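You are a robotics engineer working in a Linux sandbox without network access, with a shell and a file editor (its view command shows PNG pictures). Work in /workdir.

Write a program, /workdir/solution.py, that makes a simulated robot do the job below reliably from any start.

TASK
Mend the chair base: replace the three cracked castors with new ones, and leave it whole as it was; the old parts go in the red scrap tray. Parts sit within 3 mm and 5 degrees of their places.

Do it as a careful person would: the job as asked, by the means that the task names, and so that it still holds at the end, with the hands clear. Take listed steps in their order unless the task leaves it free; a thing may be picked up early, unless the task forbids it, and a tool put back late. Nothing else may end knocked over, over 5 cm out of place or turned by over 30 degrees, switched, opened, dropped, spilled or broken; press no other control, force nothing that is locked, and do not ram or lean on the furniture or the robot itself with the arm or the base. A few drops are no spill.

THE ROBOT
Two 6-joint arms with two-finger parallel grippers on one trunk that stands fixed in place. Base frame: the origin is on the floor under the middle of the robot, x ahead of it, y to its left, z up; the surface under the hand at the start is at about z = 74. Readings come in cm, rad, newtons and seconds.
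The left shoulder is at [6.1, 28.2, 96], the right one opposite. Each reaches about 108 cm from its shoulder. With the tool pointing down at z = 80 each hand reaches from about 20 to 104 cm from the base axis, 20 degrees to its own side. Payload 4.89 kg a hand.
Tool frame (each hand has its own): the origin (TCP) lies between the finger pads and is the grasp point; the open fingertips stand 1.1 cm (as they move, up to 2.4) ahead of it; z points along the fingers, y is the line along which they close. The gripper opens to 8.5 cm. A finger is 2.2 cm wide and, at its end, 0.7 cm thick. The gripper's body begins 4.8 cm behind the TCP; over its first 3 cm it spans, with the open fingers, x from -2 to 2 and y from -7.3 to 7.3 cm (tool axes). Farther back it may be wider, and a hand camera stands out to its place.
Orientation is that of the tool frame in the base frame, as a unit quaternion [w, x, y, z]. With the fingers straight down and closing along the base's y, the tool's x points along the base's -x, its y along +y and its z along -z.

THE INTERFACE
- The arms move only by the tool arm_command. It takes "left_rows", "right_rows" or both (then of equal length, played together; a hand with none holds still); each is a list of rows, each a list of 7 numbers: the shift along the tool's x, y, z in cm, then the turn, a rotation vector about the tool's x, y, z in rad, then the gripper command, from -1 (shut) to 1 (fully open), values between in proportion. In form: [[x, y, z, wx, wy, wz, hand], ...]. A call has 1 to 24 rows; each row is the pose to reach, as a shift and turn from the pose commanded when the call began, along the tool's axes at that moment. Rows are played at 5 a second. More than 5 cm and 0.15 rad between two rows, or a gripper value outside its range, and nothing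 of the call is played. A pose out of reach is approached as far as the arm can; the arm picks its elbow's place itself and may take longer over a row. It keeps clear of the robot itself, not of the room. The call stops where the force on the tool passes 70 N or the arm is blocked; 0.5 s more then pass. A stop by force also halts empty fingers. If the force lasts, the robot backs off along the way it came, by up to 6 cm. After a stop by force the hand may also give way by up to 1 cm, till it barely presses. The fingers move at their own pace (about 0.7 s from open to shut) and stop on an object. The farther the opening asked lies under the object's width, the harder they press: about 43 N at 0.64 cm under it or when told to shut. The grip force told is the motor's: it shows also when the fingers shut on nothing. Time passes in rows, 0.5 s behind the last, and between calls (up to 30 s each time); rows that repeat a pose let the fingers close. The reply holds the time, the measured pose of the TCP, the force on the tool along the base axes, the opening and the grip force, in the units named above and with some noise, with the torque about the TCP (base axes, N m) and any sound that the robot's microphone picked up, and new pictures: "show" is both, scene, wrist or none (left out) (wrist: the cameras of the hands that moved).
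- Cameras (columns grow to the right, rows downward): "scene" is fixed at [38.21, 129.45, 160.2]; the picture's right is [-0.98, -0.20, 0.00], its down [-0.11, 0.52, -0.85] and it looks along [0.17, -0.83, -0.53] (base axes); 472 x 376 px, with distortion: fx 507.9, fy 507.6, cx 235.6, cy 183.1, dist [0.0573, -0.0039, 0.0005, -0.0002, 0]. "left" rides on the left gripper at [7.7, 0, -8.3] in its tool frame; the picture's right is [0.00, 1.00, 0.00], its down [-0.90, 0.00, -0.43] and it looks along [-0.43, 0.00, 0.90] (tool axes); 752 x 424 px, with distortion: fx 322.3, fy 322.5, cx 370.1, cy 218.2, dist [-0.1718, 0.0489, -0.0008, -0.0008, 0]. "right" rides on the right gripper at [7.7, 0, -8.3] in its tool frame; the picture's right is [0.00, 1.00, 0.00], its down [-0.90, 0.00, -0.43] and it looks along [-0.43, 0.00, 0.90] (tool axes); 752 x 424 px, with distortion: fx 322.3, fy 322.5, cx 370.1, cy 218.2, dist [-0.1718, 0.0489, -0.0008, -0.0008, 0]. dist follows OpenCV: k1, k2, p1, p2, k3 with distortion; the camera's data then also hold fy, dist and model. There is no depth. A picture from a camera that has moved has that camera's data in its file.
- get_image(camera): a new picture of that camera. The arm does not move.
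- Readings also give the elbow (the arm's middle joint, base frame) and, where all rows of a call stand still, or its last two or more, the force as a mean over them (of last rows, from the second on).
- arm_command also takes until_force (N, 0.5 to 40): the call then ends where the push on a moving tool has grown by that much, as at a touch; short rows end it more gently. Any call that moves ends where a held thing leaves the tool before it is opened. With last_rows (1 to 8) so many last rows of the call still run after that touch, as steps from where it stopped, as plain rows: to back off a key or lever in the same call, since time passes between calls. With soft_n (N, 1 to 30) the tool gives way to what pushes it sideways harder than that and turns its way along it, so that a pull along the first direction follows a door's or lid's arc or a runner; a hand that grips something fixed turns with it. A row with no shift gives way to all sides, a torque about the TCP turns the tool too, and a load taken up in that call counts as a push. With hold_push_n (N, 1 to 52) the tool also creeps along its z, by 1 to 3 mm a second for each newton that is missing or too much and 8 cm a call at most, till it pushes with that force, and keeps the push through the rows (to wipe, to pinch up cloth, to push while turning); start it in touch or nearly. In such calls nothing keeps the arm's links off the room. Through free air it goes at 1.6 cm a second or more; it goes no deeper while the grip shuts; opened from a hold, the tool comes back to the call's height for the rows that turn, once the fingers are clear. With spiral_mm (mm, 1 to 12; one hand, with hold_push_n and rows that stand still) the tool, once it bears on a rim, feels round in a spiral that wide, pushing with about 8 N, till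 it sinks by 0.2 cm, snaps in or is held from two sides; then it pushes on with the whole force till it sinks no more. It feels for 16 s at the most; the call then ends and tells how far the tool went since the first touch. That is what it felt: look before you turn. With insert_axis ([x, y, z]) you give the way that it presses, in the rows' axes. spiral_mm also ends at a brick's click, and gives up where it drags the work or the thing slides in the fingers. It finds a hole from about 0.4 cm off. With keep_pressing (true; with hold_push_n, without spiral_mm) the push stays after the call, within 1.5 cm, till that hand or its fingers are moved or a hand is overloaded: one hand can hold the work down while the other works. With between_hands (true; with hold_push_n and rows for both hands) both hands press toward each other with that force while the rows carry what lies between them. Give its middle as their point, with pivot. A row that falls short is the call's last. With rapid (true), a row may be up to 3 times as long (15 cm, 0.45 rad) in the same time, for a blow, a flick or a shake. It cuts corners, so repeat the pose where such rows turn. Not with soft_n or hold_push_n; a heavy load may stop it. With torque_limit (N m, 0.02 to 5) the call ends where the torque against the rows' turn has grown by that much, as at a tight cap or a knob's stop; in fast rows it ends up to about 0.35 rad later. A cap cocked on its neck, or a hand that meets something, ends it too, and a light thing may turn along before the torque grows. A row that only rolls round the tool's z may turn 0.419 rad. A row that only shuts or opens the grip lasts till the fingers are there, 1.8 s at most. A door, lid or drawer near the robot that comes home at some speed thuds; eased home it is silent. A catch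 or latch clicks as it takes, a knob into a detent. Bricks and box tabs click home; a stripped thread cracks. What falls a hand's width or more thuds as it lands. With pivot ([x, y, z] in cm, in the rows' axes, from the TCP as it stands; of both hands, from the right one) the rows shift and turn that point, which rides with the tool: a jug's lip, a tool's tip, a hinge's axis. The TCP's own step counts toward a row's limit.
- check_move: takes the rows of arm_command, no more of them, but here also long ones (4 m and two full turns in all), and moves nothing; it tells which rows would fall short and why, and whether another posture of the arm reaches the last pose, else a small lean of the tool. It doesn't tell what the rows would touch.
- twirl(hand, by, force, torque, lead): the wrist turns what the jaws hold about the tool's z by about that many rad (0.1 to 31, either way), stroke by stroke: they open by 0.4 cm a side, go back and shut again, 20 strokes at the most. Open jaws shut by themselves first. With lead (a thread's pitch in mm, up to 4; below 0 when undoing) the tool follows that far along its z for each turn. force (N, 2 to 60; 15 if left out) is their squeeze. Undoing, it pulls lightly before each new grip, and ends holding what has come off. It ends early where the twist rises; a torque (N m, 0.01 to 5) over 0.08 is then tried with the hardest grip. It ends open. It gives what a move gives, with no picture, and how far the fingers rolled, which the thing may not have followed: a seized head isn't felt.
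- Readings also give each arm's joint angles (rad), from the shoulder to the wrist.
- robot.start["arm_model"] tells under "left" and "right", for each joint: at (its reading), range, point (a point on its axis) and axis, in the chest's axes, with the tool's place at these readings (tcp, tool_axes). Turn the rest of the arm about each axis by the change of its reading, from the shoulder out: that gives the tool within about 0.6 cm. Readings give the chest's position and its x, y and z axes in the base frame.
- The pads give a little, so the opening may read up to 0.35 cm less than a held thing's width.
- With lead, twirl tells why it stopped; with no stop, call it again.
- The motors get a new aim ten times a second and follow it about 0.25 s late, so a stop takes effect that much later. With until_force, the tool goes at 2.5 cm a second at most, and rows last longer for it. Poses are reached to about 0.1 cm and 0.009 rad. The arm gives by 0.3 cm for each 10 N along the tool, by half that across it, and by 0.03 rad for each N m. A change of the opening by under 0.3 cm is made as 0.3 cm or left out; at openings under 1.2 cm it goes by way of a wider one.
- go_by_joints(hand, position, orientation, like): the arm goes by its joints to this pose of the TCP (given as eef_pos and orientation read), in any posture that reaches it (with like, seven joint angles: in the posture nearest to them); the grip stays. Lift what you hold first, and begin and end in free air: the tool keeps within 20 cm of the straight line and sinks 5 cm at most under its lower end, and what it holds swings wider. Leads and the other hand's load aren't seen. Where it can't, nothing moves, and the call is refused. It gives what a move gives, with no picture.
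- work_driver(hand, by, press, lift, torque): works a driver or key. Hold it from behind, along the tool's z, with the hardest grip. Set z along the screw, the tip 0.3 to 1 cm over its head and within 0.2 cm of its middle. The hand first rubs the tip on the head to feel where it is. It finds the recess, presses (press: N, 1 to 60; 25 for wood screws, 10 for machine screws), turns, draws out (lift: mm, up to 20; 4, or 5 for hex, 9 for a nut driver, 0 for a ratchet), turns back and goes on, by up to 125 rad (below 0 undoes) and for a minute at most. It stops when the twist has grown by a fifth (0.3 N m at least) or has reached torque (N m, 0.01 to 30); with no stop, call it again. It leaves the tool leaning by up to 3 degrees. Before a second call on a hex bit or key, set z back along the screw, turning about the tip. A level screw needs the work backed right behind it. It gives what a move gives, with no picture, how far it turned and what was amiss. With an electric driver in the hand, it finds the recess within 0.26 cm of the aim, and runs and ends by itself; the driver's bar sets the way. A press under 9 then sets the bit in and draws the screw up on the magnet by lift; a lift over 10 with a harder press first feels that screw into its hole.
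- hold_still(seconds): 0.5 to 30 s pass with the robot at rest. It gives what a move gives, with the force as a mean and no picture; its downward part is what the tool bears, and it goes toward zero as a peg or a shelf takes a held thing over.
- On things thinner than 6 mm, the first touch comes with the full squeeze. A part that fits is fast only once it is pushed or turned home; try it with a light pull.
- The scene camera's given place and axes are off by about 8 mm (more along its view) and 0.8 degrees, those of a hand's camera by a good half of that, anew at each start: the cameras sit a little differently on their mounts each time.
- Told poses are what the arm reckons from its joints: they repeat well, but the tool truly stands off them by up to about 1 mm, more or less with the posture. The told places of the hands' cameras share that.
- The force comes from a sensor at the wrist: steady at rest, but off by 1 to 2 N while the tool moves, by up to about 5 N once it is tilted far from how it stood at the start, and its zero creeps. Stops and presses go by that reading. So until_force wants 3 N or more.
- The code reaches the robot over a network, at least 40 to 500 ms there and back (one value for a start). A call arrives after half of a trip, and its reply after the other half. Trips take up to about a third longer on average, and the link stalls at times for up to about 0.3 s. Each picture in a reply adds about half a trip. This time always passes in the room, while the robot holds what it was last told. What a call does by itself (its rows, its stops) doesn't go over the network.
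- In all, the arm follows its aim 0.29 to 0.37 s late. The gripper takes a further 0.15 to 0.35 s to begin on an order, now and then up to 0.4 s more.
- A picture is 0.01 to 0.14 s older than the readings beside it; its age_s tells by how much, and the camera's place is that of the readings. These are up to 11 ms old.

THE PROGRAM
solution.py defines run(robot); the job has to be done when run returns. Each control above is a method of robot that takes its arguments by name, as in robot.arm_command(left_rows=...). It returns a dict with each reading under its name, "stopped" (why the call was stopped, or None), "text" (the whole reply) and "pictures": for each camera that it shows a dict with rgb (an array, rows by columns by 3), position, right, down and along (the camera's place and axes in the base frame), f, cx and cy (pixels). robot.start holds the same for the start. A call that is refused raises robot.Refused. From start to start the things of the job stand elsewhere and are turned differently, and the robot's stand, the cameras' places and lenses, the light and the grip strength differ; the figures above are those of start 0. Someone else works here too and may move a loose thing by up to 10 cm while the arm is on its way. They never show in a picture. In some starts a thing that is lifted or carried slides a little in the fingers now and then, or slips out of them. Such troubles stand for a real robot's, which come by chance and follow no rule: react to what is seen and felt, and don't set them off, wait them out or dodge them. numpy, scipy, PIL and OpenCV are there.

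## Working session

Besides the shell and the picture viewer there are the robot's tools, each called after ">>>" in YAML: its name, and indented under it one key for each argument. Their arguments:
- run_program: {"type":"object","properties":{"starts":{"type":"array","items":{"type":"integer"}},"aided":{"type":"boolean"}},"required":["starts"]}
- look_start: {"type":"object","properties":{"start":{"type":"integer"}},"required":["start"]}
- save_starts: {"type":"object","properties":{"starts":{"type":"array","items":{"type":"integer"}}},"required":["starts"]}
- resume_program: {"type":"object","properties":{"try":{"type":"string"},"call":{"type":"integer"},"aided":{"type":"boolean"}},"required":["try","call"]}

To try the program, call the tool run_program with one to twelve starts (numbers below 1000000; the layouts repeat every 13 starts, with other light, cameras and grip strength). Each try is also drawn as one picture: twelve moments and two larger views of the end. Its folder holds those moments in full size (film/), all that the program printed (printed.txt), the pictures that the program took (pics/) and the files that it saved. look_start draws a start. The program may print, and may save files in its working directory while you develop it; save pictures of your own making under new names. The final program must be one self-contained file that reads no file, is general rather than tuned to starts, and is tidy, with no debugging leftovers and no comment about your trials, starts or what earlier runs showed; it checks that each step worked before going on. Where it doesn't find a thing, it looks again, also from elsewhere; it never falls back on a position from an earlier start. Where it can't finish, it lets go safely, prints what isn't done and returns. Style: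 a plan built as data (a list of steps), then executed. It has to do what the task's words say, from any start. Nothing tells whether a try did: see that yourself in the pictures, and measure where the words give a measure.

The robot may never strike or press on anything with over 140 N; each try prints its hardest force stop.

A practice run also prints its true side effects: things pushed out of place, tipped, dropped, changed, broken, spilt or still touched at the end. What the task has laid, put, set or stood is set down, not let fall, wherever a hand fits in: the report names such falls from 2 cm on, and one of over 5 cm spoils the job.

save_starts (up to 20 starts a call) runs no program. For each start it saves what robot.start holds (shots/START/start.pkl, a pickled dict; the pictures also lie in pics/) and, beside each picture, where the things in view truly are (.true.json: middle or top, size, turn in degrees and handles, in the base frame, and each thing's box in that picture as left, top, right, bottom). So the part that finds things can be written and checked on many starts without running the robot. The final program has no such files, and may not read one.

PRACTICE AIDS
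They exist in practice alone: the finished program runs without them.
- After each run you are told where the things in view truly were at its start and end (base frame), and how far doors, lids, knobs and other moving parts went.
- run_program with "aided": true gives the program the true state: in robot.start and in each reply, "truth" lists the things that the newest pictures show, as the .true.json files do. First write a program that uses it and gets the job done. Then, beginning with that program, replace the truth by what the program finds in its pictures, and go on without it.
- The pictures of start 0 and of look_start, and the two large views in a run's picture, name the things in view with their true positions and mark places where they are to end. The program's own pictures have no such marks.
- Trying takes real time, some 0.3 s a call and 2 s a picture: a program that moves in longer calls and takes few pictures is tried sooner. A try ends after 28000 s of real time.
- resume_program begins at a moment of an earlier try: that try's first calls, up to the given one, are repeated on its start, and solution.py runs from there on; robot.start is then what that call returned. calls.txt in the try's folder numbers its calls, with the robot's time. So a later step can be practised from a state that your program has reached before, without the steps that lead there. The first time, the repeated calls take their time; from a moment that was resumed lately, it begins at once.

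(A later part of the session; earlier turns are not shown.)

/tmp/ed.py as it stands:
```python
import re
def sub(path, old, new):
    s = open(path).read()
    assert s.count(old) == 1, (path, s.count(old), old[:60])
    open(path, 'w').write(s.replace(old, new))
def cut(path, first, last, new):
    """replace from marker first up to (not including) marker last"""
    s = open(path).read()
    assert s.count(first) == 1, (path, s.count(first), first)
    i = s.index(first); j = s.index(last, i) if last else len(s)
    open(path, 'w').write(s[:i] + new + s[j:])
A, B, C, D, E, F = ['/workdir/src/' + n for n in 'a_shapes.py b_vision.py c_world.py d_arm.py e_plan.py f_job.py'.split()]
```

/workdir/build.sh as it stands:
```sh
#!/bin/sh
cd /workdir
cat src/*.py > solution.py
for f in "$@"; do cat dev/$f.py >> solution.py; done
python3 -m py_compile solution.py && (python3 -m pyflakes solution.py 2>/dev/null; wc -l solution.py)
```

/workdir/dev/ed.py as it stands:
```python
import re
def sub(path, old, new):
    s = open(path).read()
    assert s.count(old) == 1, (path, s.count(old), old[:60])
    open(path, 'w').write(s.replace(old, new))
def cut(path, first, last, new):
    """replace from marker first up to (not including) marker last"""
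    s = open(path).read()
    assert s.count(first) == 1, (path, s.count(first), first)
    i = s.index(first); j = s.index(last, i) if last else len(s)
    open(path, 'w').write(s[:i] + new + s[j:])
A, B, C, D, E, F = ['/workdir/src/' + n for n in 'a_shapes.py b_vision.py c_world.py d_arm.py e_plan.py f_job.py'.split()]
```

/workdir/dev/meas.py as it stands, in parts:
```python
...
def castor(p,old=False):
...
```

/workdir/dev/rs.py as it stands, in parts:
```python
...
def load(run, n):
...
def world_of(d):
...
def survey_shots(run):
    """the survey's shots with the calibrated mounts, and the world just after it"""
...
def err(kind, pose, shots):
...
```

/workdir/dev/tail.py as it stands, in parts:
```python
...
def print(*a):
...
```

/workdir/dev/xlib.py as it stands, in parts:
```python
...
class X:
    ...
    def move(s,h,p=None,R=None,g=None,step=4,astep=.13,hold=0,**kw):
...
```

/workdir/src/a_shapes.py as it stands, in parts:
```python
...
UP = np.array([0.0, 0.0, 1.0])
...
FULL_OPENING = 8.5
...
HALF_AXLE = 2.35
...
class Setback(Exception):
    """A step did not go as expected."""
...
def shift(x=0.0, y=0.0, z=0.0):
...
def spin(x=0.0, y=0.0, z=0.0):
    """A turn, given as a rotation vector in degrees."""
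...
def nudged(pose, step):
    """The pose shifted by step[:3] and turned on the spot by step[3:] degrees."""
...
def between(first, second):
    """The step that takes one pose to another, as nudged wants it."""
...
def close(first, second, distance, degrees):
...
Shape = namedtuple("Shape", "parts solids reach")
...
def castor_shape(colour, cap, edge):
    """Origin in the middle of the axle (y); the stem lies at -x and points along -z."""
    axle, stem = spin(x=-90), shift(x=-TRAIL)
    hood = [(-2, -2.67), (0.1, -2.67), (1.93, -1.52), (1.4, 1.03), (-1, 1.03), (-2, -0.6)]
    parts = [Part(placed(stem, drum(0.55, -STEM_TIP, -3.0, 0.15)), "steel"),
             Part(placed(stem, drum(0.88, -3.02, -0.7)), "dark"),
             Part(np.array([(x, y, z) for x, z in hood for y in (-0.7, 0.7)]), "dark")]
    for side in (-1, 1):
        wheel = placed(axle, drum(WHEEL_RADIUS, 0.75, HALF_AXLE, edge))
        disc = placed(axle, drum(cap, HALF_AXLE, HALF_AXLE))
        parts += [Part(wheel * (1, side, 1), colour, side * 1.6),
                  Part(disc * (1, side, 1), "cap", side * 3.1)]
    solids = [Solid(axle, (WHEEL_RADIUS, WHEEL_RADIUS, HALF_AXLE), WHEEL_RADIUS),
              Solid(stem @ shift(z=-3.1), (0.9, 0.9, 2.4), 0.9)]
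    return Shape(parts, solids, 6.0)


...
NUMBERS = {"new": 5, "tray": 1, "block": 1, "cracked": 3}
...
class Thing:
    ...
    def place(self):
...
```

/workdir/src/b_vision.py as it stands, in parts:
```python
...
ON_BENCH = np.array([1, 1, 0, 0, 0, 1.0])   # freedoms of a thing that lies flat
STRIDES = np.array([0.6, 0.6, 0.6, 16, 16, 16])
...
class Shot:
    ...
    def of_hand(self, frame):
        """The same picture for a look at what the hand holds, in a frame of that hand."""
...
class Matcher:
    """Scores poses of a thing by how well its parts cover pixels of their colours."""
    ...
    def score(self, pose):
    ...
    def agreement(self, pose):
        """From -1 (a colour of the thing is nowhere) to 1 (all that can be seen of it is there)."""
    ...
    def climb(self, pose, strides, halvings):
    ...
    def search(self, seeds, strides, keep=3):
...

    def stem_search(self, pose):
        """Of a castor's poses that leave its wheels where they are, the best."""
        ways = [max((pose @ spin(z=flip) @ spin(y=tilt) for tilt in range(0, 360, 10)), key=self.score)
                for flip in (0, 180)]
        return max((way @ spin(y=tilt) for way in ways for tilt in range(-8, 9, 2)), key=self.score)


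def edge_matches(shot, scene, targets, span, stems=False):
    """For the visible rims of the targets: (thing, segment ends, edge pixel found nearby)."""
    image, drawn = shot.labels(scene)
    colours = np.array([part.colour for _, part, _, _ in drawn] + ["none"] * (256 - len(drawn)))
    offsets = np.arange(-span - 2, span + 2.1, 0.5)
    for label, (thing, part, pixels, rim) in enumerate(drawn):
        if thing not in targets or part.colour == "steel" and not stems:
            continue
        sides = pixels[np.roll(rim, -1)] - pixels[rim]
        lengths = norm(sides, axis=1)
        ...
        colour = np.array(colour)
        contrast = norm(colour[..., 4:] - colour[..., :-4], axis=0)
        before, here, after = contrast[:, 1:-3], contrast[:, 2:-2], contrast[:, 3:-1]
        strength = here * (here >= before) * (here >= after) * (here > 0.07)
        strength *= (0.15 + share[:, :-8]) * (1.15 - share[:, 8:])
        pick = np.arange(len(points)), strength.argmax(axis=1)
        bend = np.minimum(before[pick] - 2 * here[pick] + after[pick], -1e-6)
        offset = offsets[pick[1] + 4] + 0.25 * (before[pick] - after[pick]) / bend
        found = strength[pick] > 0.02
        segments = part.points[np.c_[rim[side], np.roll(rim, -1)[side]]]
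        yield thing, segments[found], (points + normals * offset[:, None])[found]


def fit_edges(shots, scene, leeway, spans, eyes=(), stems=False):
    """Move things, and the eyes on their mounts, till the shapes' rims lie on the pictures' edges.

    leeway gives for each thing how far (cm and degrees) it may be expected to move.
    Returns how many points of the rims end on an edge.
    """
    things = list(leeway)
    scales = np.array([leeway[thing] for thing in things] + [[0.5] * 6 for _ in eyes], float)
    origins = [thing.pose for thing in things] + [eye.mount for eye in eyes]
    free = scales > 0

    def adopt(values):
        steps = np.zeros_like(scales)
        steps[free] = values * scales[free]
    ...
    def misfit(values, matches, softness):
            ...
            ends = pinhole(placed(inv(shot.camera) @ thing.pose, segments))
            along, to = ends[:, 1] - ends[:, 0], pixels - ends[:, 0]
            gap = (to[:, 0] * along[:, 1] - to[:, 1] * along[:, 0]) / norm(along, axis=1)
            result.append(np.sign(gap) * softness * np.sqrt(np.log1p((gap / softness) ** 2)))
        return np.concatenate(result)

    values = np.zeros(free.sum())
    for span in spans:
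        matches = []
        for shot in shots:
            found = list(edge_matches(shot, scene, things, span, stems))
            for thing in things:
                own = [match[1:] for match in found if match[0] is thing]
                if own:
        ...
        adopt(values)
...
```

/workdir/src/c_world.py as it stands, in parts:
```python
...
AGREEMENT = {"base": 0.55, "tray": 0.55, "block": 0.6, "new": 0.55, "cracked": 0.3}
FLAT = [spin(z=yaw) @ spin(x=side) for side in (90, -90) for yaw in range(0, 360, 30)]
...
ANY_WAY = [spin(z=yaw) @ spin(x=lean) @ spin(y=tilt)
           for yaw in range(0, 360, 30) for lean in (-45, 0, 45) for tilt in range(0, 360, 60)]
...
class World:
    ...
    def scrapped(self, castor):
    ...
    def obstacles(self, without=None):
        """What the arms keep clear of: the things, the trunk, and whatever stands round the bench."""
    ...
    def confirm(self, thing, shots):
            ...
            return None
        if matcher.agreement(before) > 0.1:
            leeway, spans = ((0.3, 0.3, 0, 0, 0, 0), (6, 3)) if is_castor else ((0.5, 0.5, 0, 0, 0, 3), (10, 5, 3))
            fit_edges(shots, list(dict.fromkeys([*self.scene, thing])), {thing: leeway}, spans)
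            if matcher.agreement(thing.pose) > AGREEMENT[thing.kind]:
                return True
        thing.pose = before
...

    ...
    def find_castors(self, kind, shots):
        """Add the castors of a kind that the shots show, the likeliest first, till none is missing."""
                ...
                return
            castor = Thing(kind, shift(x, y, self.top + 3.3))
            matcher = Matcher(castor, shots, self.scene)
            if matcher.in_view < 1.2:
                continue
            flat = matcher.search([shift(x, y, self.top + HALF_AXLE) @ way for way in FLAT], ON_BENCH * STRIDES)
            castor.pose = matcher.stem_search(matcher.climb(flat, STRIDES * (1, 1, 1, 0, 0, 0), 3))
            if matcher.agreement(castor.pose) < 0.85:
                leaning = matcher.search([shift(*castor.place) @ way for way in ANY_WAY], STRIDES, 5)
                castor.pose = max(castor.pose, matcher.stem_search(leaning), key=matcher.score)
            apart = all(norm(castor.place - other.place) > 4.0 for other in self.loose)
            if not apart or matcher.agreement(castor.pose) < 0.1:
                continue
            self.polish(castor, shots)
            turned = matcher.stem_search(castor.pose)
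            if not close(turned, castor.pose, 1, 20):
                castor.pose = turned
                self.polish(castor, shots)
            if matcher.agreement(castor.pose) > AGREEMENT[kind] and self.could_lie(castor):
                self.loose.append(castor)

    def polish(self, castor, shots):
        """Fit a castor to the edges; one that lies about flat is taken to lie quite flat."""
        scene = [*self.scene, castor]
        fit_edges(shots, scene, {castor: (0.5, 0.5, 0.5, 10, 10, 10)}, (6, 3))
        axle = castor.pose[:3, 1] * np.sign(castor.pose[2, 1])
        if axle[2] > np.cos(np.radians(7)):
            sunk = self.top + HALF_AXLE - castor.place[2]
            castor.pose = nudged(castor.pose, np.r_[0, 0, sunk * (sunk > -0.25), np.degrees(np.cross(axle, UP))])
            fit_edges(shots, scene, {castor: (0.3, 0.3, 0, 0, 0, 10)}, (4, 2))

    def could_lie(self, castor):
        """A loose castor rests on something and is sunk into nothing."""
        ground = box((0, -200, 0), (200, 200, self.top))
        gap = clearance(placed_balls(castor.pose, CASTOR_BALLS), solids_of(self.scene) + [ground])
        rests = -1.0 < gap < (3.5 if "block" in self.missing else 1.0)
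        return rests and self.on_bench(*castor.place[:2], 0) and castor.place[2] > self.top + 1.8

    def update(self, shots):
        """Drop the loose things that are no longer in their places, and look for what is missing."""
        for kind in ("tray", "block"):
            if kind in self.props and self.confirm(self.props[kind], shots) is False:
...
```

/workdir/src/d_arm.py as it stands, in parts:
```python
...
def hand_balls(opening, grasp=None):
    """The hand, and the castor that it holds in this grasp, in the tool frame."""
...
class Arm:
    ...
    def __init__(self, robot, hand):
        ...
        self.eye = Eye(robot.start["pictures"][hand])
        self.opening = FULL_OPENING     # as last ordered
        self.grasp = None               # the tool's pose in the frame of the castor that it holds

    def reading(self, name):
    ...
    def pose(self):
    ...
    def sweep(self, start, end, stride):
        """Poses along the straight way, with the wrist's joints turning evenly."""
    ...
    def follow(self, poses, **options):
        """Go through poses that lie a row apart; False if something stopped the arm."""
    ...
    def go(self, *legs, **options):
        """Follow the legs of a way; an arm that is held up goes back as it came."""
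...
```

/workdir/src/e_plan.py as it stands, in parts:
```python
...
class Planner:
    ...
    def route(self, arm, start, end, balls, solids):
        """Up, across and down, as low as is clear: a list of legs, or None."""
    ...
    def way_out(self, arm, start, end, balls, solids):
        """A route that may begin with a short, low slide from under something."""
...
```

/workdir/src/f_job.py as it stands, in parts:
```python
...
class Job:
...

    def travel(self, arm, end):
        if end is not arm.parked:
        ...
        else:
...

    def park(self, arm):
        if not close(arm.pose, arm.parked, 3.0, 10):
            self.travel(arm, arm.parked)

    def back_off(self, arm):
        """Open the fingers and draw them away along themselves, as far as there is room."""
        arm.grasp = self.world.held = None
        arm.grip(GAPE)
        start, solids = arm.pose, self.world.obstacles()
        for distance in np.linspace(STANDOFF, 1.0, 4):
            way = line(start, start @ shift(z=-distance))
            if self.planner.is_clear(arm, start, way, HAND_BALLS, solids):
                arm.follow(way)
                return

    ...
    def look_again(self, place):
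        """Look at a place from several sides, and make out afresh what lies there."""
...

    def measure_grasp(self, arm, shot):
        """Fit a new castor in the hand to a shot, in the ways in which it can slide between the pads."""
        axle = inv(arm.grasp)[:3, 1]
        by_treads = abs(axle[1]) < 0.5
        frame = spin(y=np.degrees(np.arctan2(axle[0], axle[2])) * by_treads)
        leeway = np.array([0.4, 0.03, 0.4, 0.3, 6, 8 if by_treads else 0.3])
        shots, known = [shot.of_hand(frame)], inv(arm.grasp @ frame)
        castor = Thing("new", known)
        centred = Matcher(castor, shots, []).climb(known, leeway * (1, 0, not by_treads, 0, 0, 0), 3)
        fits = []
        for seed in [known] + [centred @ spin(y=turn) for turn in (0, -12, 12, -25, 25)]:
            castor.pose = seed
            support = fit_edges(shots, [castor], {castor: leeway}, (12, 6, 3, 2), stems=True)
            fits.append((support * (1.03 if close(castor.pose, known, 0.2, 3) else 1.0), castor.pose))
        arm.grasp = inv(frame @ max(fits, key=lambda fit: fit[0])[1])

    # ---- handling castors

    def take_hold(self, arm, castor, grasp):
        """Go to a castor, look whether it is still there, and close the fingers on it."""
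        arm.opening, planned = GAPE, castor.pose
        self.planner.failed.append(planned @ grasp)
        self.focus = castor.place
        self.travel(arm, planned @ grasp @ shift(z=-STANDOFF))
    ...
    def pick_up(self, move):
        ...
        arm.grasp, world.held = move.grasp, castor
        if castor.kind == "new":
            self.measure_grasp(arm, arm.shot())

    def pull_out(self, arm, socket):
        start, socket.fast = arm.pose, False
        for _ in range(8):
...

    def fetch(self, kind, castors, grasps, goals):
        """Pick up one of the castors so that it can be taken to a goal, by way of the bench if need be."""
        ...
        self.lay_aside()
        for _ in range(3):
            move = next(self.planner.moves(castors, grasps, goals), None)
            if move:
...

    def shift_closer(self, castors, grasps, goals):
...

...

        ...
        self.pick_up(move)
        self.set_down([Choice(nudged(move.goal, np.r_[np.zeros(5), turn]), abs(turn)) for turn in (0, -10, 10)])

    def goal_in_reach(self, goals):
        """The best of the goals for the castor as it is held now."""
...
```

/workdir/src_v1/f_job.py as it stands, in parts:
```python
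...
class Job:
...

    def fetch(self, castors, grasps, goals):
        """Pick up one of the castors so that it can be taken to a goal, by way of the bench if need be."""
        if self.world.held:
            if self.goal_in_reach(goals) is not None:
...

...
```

```bash
cd /workdir && cat > /tmp/e4.py <<'EOF'
exec(open('/workdir/dev/ed.py').read())
sub(A, "return Shape(parts, solids, 6.0)", "return Shape(parts, solids, 6.6)")
cut(B, "    def stem_search", "def edge_matches", '''    def stem_ways(self, pose):
        """With a castor's wheels left where they are: the best pose, and the best of its mirror images."""
        return [max((pose @ spin(z=flip) @ spin(y=tilt) for tilt in range(0, 360, 4)), key=self.score)
                for flip in (0, 180)]


''')
sub(B, '''    """For the visible rims of the targets: (thing, segment ends, edge pixel found nearby)."""''',
 '''    """For points on the targets' visible rims: (thing, segment ends, edge pixel nearby, whether there is one)."""''')
sub(B, '''        found = strength[pick] > 0.02
''', '')
sub(B, "yield thing, segments[found], (points + normals * offset[:, None])[found]", "yield thing, segments, points + normals * offset[:, None], strength[pick] > 0.02")
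sub(B, "    Returns how many points of the rims end on an edge.\n", "    Returns how many points of the visible rims end on an edge, and their share.\n")
cut(B, "        matches = []\n", None, '''        matches, visible = [], 1
        for shot in shots:
            rims = list(edge_matches(shot, scene, things, span, stems))
            for thing in things:
                own = [rim[1:] for rim in rims if rim[0] is thing]
                if own:
                    segments, pixels, found = map(np.concatenate, zip(*own))
                    matches.append((shot, thing, segments[found], pixels[found]))
                    visible += len(found)
        values = least_squares(misfit, values, args=(matches, max(0.5, span / 4)), max_nfev=12).x
        adopt(values)
    support = np.exp(-misfit(values, matches, 1.0)[len(values):] ** 2).sum()
    return support, support / visible
''')
cut(C, "            castor = Thing(kind, shift(x, y, self.top + 3.3))", "    def could_lie", '''            castor = Thing(kind, shift(x, y, self.top + 3.3))
            if self.find_wheels(castor, shots) and self.find_stem(castor, shots) and self.could_lie(castor):
                self.loose.append(castor)

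    def find_wheels(self, castor, shots):
        """Fit a castor's wheels near its place; whether anything like them is there."""
        matcher = Matcher(castor, shots, self.scene)
        if matcher.in_view < 1.2:
            return False
        flat = matcher.search([shift(*castor.place[:2], self.top + HALF_AXLE) @ way for way in FLAT], ON_BENCH * STRIDES)
        castor.pose = matcher.climb(flat, STRIDES * (1, 1, 1, 0, 0, 0), 3)
        matcher = Matcher(castor, shots, self.scene)
        castor.pose = max(matcher.stem_ways(castor.pose), key=matcher.score)
        if matcher.agreement(castor.pose) < 0.85:
            leaning = matcher.search([shift(*castor.place) @ way for way in ANY_WAY], STRIDES, 5)
            castor.pose = max(castor.pose, *matcher.stem_ways(leaning), key=matcher.score)
        apart = all(norm(castor.place - other.place) > 4.0 for other in self.loose)
        return apart and matcher.agreement(castor.pose) > 0.1

    def find_stem(self, castor, shots):
        """Settle on which side the stem lies; whether the whole then looks like a castor."""
        self.polish(castor, shots)
        matcher, fits = Matcher(castor, shots, self.scene), []
        for way in matcher.stem_ways(castor.pose):
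            castor.pose = way
            support, share = self.polish(castor, shots)
            fits.append((matcher.score(castor.pose) + 2 * support, share, castor.pose))
        _, share, castor.pose = max(fits, key=lambda fit: fit[0])
        return share > 0.0 and matcher.agreement(castor.pose) > AGREEMENT[castor.kind]

    def polish(self, castor, shots):
        """Fit a castor to the edges; one that lies about flat is taken to lie quite flat."""
        scene = [*self.scene, castor]
        fit_edges(shots, scene, {castor: (0.5, 0.5, 0.5, 10, 10, 10)}, (6, 3))
        axle = castor.pose[:3, 1] * np.sign(castor.pose[2, 1])
        if axle[2] > np.cos(np.radians(7)):
            sunk = self.top + HALF_AXLE - castor.place[2]
            castor.pose = nudged(castor.pose, np.r_[0, 0, sunk * (sunk > -0.25), np.degrees(np.cross(axle, UP))])
            fit_edges(shots, scene, {castor: (0.3, 0.3, 0, 0, 0, 10)}, (4,))
        return fit_edges(shots, scene, {castor: (0.1, 0.1, 0, 0, 0, 2)}, (2,), stems=True)

''')
sub(F, "support = fit_edges(shots, [castor]", "support, _ = fit_edges(shots, [castor]")
EOF
python3 /tmp/e4.py && ./build.sh
cat > dev/bc.py <<'E'
# cracked-castor detector benchmark on the closing tours and some glances
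exec(open('/workdir/dev/rs.py').read())
NUMBERS['cracked']=9
def one(job):
    run,ns=job
    if ns is None:
        n=len(glob.glob(f'/workdir/runs/{run}/shot_*.pkl')); ns=range(n-9,n+1)
    shots=[load(run,n) for n in ns]; w=world_of(shots[-1].d); w.loose=[c for c in w.loose if c.kind=='new']; out=[]; t0=time.time()
    f=w.find_stem
    def g(c,shots):
        r=f(c,shots); m=Matcher(c,shots,w.scene); sup,share=fit_edges(shots,[*w.scene,c],{c:(.001,0,0,0,0,0)},(2,),stems=True)
        e=norm(err('cracked',c.pose,shots))
        if w.could_lie(c) or e<3: out.append(f"{'+' if r and w.could_lie(c) else '-'}{e:.1f}:a{m.agreement(c.pose):.2f},s{share:.2f}")
        return r
    w.find_stem=g; w.find_castors('cracked',shots)
    return f'{run} {time.time()-t0:.0f}s '+' '.join(out)
jobs=[(f'012_start{s}',None) for s in (1,3,4,7,9,11,12)]+[('012_start9',range(15,19)),('012_start9',range(78,88)),('009_start3',range(18,22)),('009_start1',range(57,61)),('009_start11',range(31,35)),('009_start11',range(35,39))]
for r in Pool(2).imap(one,jobs): print(r)
E
export OMP_NUM_THREADS=1 OPENBLAS_NUM_THREADS=1; time python3 dev/bc.py; grep -h FEEL runs/009*/log.txt runs/012*/log.txt | awk '{print $6}' | sort -n | tr '\n' ' '
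```

```text
1632 solution.py
012_start1 16s +0.2:a0.75,s0.53 +0.2:a0.55,s0.68 +1.7:a0.48,s0.46 -37.9:a0.24,s0.07
012_start3 17s +0.2:a0.69,s0.51 +1.8:a0.61,s0.47 +0.1:a0.44,s0.54
012_start4 13s +0.2:a0.64,s0.55 +0.1:a0.42,s0.53 +0.1:a0.73,s0.44
012_start7 14s +0.2:a0.62,s0.56 +0.1:a0.80,s0.53 +1.7:a0.65,s0.42 -39.5:a0.23,s0.13 -37.9:a0.22,s0.12
012_start9 14s +0.0:a0.68,s0.56 +0.1:a0.56,s0.61 +1.0:a0.63,s0.36 -40.3:a-0.23,s0.08
012_start11 20s +0.0:a0.67,s0.59 +0.0:a0.67,s0.63 +1.7:a0.67,s0.48
012_start12 9s +0.1:a0.78,s0.58 +1.7:a0.61,s0.49 +0.2:a0.36,s0.46
012_start9 10s +0.0:a0.92,s0.69 -0.3:a0.29,s0.43 -32.0:a-0.80,s0.10
012_start9 15s +2.9:a0.39,s0.41 -0.0:a0.03,s0.52 -0.0:a0.03,s0.52
009_start3 10s +0.2:a0.64,s0.55 +0.1:a0.65,s0.63 +20.0:a0.59,s0.19
009_start1 11s +1.2:a0.72,s0.45 +1.7:a0.57,s0.45 +0.4:a0.83,s0.54
009_start11 4s +0.2:a0.74,s0.54 +1.5:a0.60,s0.52
009_start11 5s 
-0.26 0.02 0.02 0.02 0.03 0.03 0.04 0.04 0.05 0.05 0.05 0.06 0.06 0.07 0.08 0.08 0.08 0.08 0.08 0.08 0.08 0.09 0.09 0.09 0.09 0.09 0.1 0.1 0.1 0.1 0.11 0.12 0.13 0.13 0.13 0.13 0.14 0.16 0.16 0.16 0.17 0.17 0.17 0.18 0.19 0.23 0.29 0.35 1.34 2.03 2.07 2.09 2.12 2.21 2.3 2.38 2.39 2.44 2.45 2.45 2.45 2.46 2.49 2.49 2.49 2.53 2.55 
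real	1m24.770s
user	2m43.276s
sys	0m1.025s
```

```bash
cd /workdir && awk '{n=substr($1,3)+0; if ((n>=73 && n<=78) || (n>=155 && n<=158)) print}' runs/012_start9/log.txt | sed 's/  */ /g; s/ p[0-9]* [0-9]*s\]//' | cut -c1-130; grep "confirm cracked" runs/012_start9/log.txt | head -8 | sed 's/  */ /g'| cut -c1-150
```

```text
[c73 . r 4 [ 47.42 -18.09 83.92] F [-0.1 0.1 -1.6] w 5.16 
[c74 . r 15 [ 38.85 -42.59 84.73] F [ 0. -0.4 -1.1] w 5.16 
[c75 confirm tray [ 47.21 -43.61 73.95] True [ 0.16 -0.06 0. 0. 0. -0.08] 
[c76 . r 2 [ 38.77 -42.49 84.67] F [-0.2 -0.4 -1.2] w 5.16 
[c77 . r 7 [ 38.74 -42.54 82.22] F [-0.2 0. 1. ] w 5.16 stopped in row 4 (right hand): the force on the tool changed by as much as
[c78 . r 3 [ 38.74 -42.48 84.7 ] F [-0.2 -0.8 -1.2] w 5.16 
[c78 SETBACK the castor did not come to rest where it should < _run_module_as_main _run_code <module> run carry_out attempt scrap 
[c78 PRINT scrap the cracked castor of leg 3: the castor did not come to rest where it should
[c78 == recover
[c155 . r 3 [ 40.9 -41.23 85.52] F [-0.6 0.2 -1.5] w 4.68 
[c156 confirm tray [ 46.88 -43.35 73.95] True [-0.15 0.18 0. 0. 0. -0.21] 
[c157 . r 7 [ 40.83 -41.31 82.91] F [-0.3 0.3 -0.1] w 4.68 stopped in row 4 (right hand): the force on the tool changed by as much
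[c158 . r 3 [ 40.87 -41.19 85.5 ] F [-1.3 -0.1 -2. ] w 4.68 
[c158 SETBACK the castor did not come to rest where it should < _run_module_as_main _run_code <module> run carry_out attempt scrap
[c158 PRINT scrap the cracked castor of leg 2: the castor did not come to rest where it should
[c158 == recover
[c40 p14 132s] confirm cracked [ 40.98 -41.42 76.85] True [-0.08 0.11 0. 0. 0. 0. ] err [-0.07 0.1 0.05] tilt 51.0/49
[c63 p18 182s] confirm cracked [ 40.98 -41.42 76.85] False [0. 0. 0. 0. 0. 0.] err [-0.07 0.1 0.05] tilt 51.0/49
[c68 p19 198s] confirm cracked [ 47.38 -18.11 76.3 ] True [-0.03 0.05 0. 0. 0. 0. ] err [-0.04 0.01 0. ] tilt 90.0/90
[c88 p24 258s] confirm cracked [77.13 13.23 78.72] True [ 0.18 -0.02 0. 0. 0. 0. ] err [23.3 -2.75 -6.07] tilt 77.8/0
[c97 p26 284s] confirm cracked [ 55.5 -44.4 76.7] True [0.04 0.09 0. 0. 0. 0. ] err [ 0.11 -0. 0. ] tilt 90.0/90
[c109 p30 313s] confirm cracked [77.13 13.23 78.72] None [0. 0. 0. 0. 0. 0.] err [23.3 -2.75 -6.07] tilt 77.8/0
[c109 p30 313s] confirm cracked [ 55.4 -44.43 76.7 ] True [-0.1 -0.02 0. 0. 0. 0. ] err [ 0.02 -0.03 0. ] tilt 90.0/90
[c120 p34 337s] confirm cracked [77.13 13.23 78.72] None [0. 0. 0. 0. 0. 0.] err [23.3 -2.75 -6.07] tilt 77.8/0
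```

```bash
cd /workdir && cat > /tmp/e5.py <<'EOF'
exec(open('/workdir/dev/ed.py').read())
sub(C, "return apart and matcher.agreement(castor.pose) > 0.1", "return apart and matcher.agreement(castor.pose) > AGREEMENT[castor.kind] - 0.45")
sub(C, "return share > 0.0 and matcher.agreement(castor.pose) > AGREEMENT[castor.kind]", "return share > 0.28 and matcher.agreement(castor.pose) > AGREEMENT[castor.kind] - 0.3")
sub(C, '''        if matcher.agreement(before) > 0.1:
''', '''        least = -0.3 if self.scrapped(thing) else AGREEMENT[thing.kind]     # the tray tints what lies in it
        if matcher.agreement(before) > least - 0.45:
''')
sub(C, "            if matcher.agreement(thing.pose) > AGREEMENT[thing.kind]:\n                return True", "            if matcher.agreement(thing.pose) > least:\n                return True")
sub(C, '''        flat = matcher.search([shift(*castor.place[:2], self.top + HALF_AXLE) @ way for way in FLAT], ON_BENCH * STRIDES)
''', '''        spot = shift(*castor.place[:2], self.top + HALF_AXLE)
        flat = matcher.search([spot @ way for way in FLAT], ON_BENCH * STRIDES)
''')
sub(D, '''        self.opening = FULL_OPENING     # as last ordered
''', '''        self.opening = FULL_OPENING     # as last ordered
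        self.arrived = self.pose        # where the last planned way ended
''')
cut(F, "    def travel(self", "    def park", '''    def way_to(self, arm, end):
        trip = arm, arm.pose, end, hand_balls(max(arm.width, arm.opening), arm.grasp), self.world.obstacles()
        legs = self.planner.route(*trip)
        return self.planner.way_out(*trip) if legs is None else legs

    def travel(self, arm, end):
        """Take an arm to a pose, with the other one parked."""
        self.park(next(other for other in self.arms if other is not arm))
        self.arm, legs = arm, self.way_to(arm, end)
        if legs is None:
            self.park(arm)
            legs = self.way_to(arm, end)
        if legs is None:
            raise Setback(f"the {arm.hand} arm has no clear way")
        arm.go(*legs)
        arm.arrived = end

''')
cut(F, "    def park(self", "    def back_off", '''    def park(self, arm):
        if close(arm.pose, arm.parked, 3.0, 10):
            return
        legs = self.way_to(arm, arm.parked)
        if legs is None:
            arm.follow(arm.sweep(arm.pose, arm.arrived, 1.0), until_force=10)
            legs = self.way_to(arm, arm.parked)
        if legs is None:
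            raise Setback(f"the {arm.hand} arm is hemmed in")
        arm.go(*legs)
        arm.arrived = arm.parked

''')
cut(F, "    def measure_grasp", "    # ---- handling", '''    def measure_grasp(self, arm, shot):
        """Fit the new castor in the hand to a shot, in the ways in which it can slide between the pads."""
        axle = inv(arm.grasp)[:3, 1]
        by_treads = abs(axle[1]) < 0.5
        frame = spin(y=np.degrees(np.arctan2(axle[0], axle[2])) * by_treads)
        leeway = np.array([0.4, 0.03, 0.4, 0.3, 6, 8 if by_treads else 0.3])
        shots, known = [shot.of_hand(frame)], inv(arm.grasp @ frame)
        castor = Thing("new", known)
        matcher = Matcher(castor, shots, [])
        centred = matcher.climb(known, leeway * (1, 0, not by_treads, 0, 0, 0), 3)
        fits = []
        for seed in [known, *(centred @ spin(y=turn) for turn in (0, -12, 12, -25, 25)), *matcher.stem_ways(centred)]:
            castor.pose = seed
            support, share = fit_edges(shots, [castor], {castor: leeway}, (12, 6, 3, 2), stems=True)
            expected = close(castor.pose, known, 0.2, 3) * 0.03 + close(castor.pose, known, 1.5, 20) * 0.03
            fits.append((support * (1 + expected), share, castor.pose))
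        _, share, pose = max(fits, key=lambda fit: fit[0])
        self.dbg = share, [round(f[0]) for f in fits], norm(between(known, pose)[3:])
        if not close(pose, known, 1.5, 20):
            raise Setback("the castor does not sit in the hand as it should")
        arm.grasp = inv(frame @ pose)

''')
sub(F, '''        if castor.kind == "new":
            self.measure_grasp(arm, arm.shot())

    def pull_out''', '''
    def pull_out''')
cut(F, "    def fetch(self", "        for _ in range(3):\n            move = next", '''    def fetch(self, castors, grasps, goals):
        """Pick up one of the castors so that it can be taken to a goal, by way of the bench if need be."""
''')
sub(F, '''for turn in (0, -10, 10)])
''', '''for turn in (0, -10, 10)])
        self.look_again(move.goal[:3, 3])
''')
EOF
python3 /tmp/e5.py && ./build.sh
cat > dev/bs.py <<'E'
# survey benchmark: props and new castors
exec(open('/workdir/dev/rs.py').read())
def one(run):
    shots,w=survey_shots(run); w.loose=[]; old=w.props; w.props={k:v for k,v in old.items() if k=='leaflet'}; t0=time.time(); w.update(shots)
    out=[f"{norm(err('new',c.pose,shots)):.2f}/s{fit_edges(shots,w.scene,{c:(.001,0,0,0,0,0)},(2,),stems=True)[1]:.2f}" for c in w.loose]
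    return f"{run[2:].replace('start','')} {time.time()-t0:.0f}s {' '.join(out)} {w.missing or ''}"
runs=[os.path.basename(p) for g in sys.argv[1:] for p in sorted(glob.glob(f'/workdir/runs/{g}*'))]
print(' | '.join(Pool(2).map(one,runs)))
E
cat > dev/bh.py <<'E'
# in-hand benchmark at the hover shots
exec(open('/workdir/dev/rs.py').read())
class A: pass
def one(run):
    out=[]
    for f in sorted(glob.glob(f'/workdir/runs/{run}/shot_*.pkl')):
        d=pickle.load(open(f,'rb'))
        if d['held']!='new' or d['grasp'] is None: continue
        p=d['tool']@inv(d['grasp'])
        if p[2,2]<.99 or not 88<p[2,3]<91: continue
        s=load(run,int(f[-7:-4])); a=A(); a.grasp=d['grasp']; j=A()
        try: Job.measure_grasp(j,a,s); r=f"{norm(err('new',d['tool']@inv(a.grasp),[s])):.2f}"
        except Setback: r='REJECT'
        out.append(f"{r}/s{j.dbg[0]:.2f}/{j.dbg[2]:.0f}d/m{max(j.dbg[1][:6])-j.dbg[1][7]}")
    return run[2:].replace('start','')+' '+' '.join(out)
runs=[os.path.basename(p) for g in sys.argv[1:] for p in sorted(glob.glob(f'/workdir/runs/{g}*'))]
print(' | '.join(Pool(2).map(one,runs)))
E
export OMP_NUM_THREADS=1 OPENBLAS_NUM_THREADS=1; time python3 dev/bs.py 009 012; python3 dev/bh.py 009 012
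```

```text
1643 solution.py
9_1 10s 0.15/s0.78 0.10/s0.71 2.72/s0.30  | 9_10 10s 0.05/s0.82 0.07/s0.78 0.08/s0.86  | 9_11 10s 0.05/s0.79 0.03/s0.82 0.06/s0.80  | 9_12 10s 0.04/s0.80 0.05/s0.85 0.07/s0.83  | 9_2 9s 0.07/s0.85 0.07/s0.85 0.09/s0.84  | 9_3 10s 0.11/s0.82 0.10/s0.83 0.07/s0.83  | 9_4 10s 0.08/s0.84 0.14/s0.82 0.13/s0.82  | 9_5 10s 0.21/s0.75 0.22/s0.79 0.22/s0.75  | 9_6 10s 0.10/s0.74 0.10/s0.80 0.06/s0.83  | 9_7 9s 0.06/s0.82 0.09/s0.79 0.10/s0.85  | 9_8 9s 0.24/s0.75 0.23/s0.77 0.13/s0.74  | 9_9 9s 0.12/s0.83 0.14/s0.85 0.11/s0.82  | 2_1 10s 0.15/s0.78 0.10/s0.66 2.13/s0.29  | 2_11 7s 0.02/s0.77 0.03/s0.80 0.05/s0.80  | 2_12 9s 0.13/s0.80 0.14/s0.84 0.15/s0.84  | 2_3 10s 0.12/s0.82 0.08/s0.81 0.08/s0.82  | 2_4 9s 0.08/s0.84 0.14/s0.81 0.13/s0.82  | 2_6 8s 0.12/s0.73 0.10/s0.80 0.05/s0.81  | 2_7 9s 0.10/s0.84 0.10/s0.80 0.10/s0.86  | 2_9 9s 0.08/s0.84 0.08/s0.87 0.08/s0.81 
9_1 0.07/s0.85/5d/m45 0.04/s0.84/0d/m53 0.08/s0.70/1d/m47 | 9_10 0.14/s0.83/0d/m59 0.08/s0.72/0d/m52 0.12/s0.81/0d/m52 | 9_11 0.13/s0.78/5d/m29 0.11/s0.79/1d/m48 0.19/s0.79/1d/m46 | 9_12 0.07/s0.84/0d/m59 0.09/s0.72/0d/m69 | 9_2 0.20/s0.76/0d/m57 0.14/s0.76/0d/m55 0.13/s0.77/0d/m78 0.13/s0.85/0d/m59 | 9_3 0.10/s0.82/0d/m52 0.09/s0.76/0d/m77 | 9_4 0.15/s0.86/0d/m65 0.18/s0.86/0d/m64 0.19/s0.85/0d/m58 | 9_5 0.12/s0.81/1d/m45 0.10/s0.76/0d/m43 0.09/s0.78/0d/m43 | 9_6  | 9_7 0.17/s0.85/1d/m53 | 9_8 0.22/s0.82/0d/m54 0.12/s0.86/0d/m71 0.15/s0.76/1d/m53 | 9_9 0.15/s0.83/4d/m19 0.09/s0.84/0d/m64 | 2_1 0.13/s0.64/2d/m27 0.19/s0.67/0d/m51 0.07/s0.81/0d/m58 0.15/s0.77/0d/m60 | 2_11 0.12/s0.79/0d/m62 0.17/s0.79/0d/m62 0.14/s0.81/7d/m38 0.18/s0.79/0d/m48 | 2_12 0.15/s0.84/1d/m59 0.07/s0.72/0d/m75 0.12/s0.84/5d/m45 0.13/s0.84/0d/m41 | 2_3 0.13/s0.79/0d/m55 0.10/s0.77/0d/m75 0.15/s0.77/0d/m63 | 2_4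 0.14/s0.85/0d/m59 0.11/s0.82/1d/m47 0.14/s0.86/0d/m59 | 2_6 REJECT/s0.63/180d/m-22 REJECT/s0.61/180d/m-22 | 2_7 0.20/s0.85/1d/m55 0.16/s0.76/0d/m75 0.13/s0.86/2d/m57 | 2_9 0.10/s0.81/0d/m54 0.10/s0.80/0d/m55 0.08/s0.68/0d/m58
real	1m49.170s
user	3m17.996s
sys	0m1.567s
```

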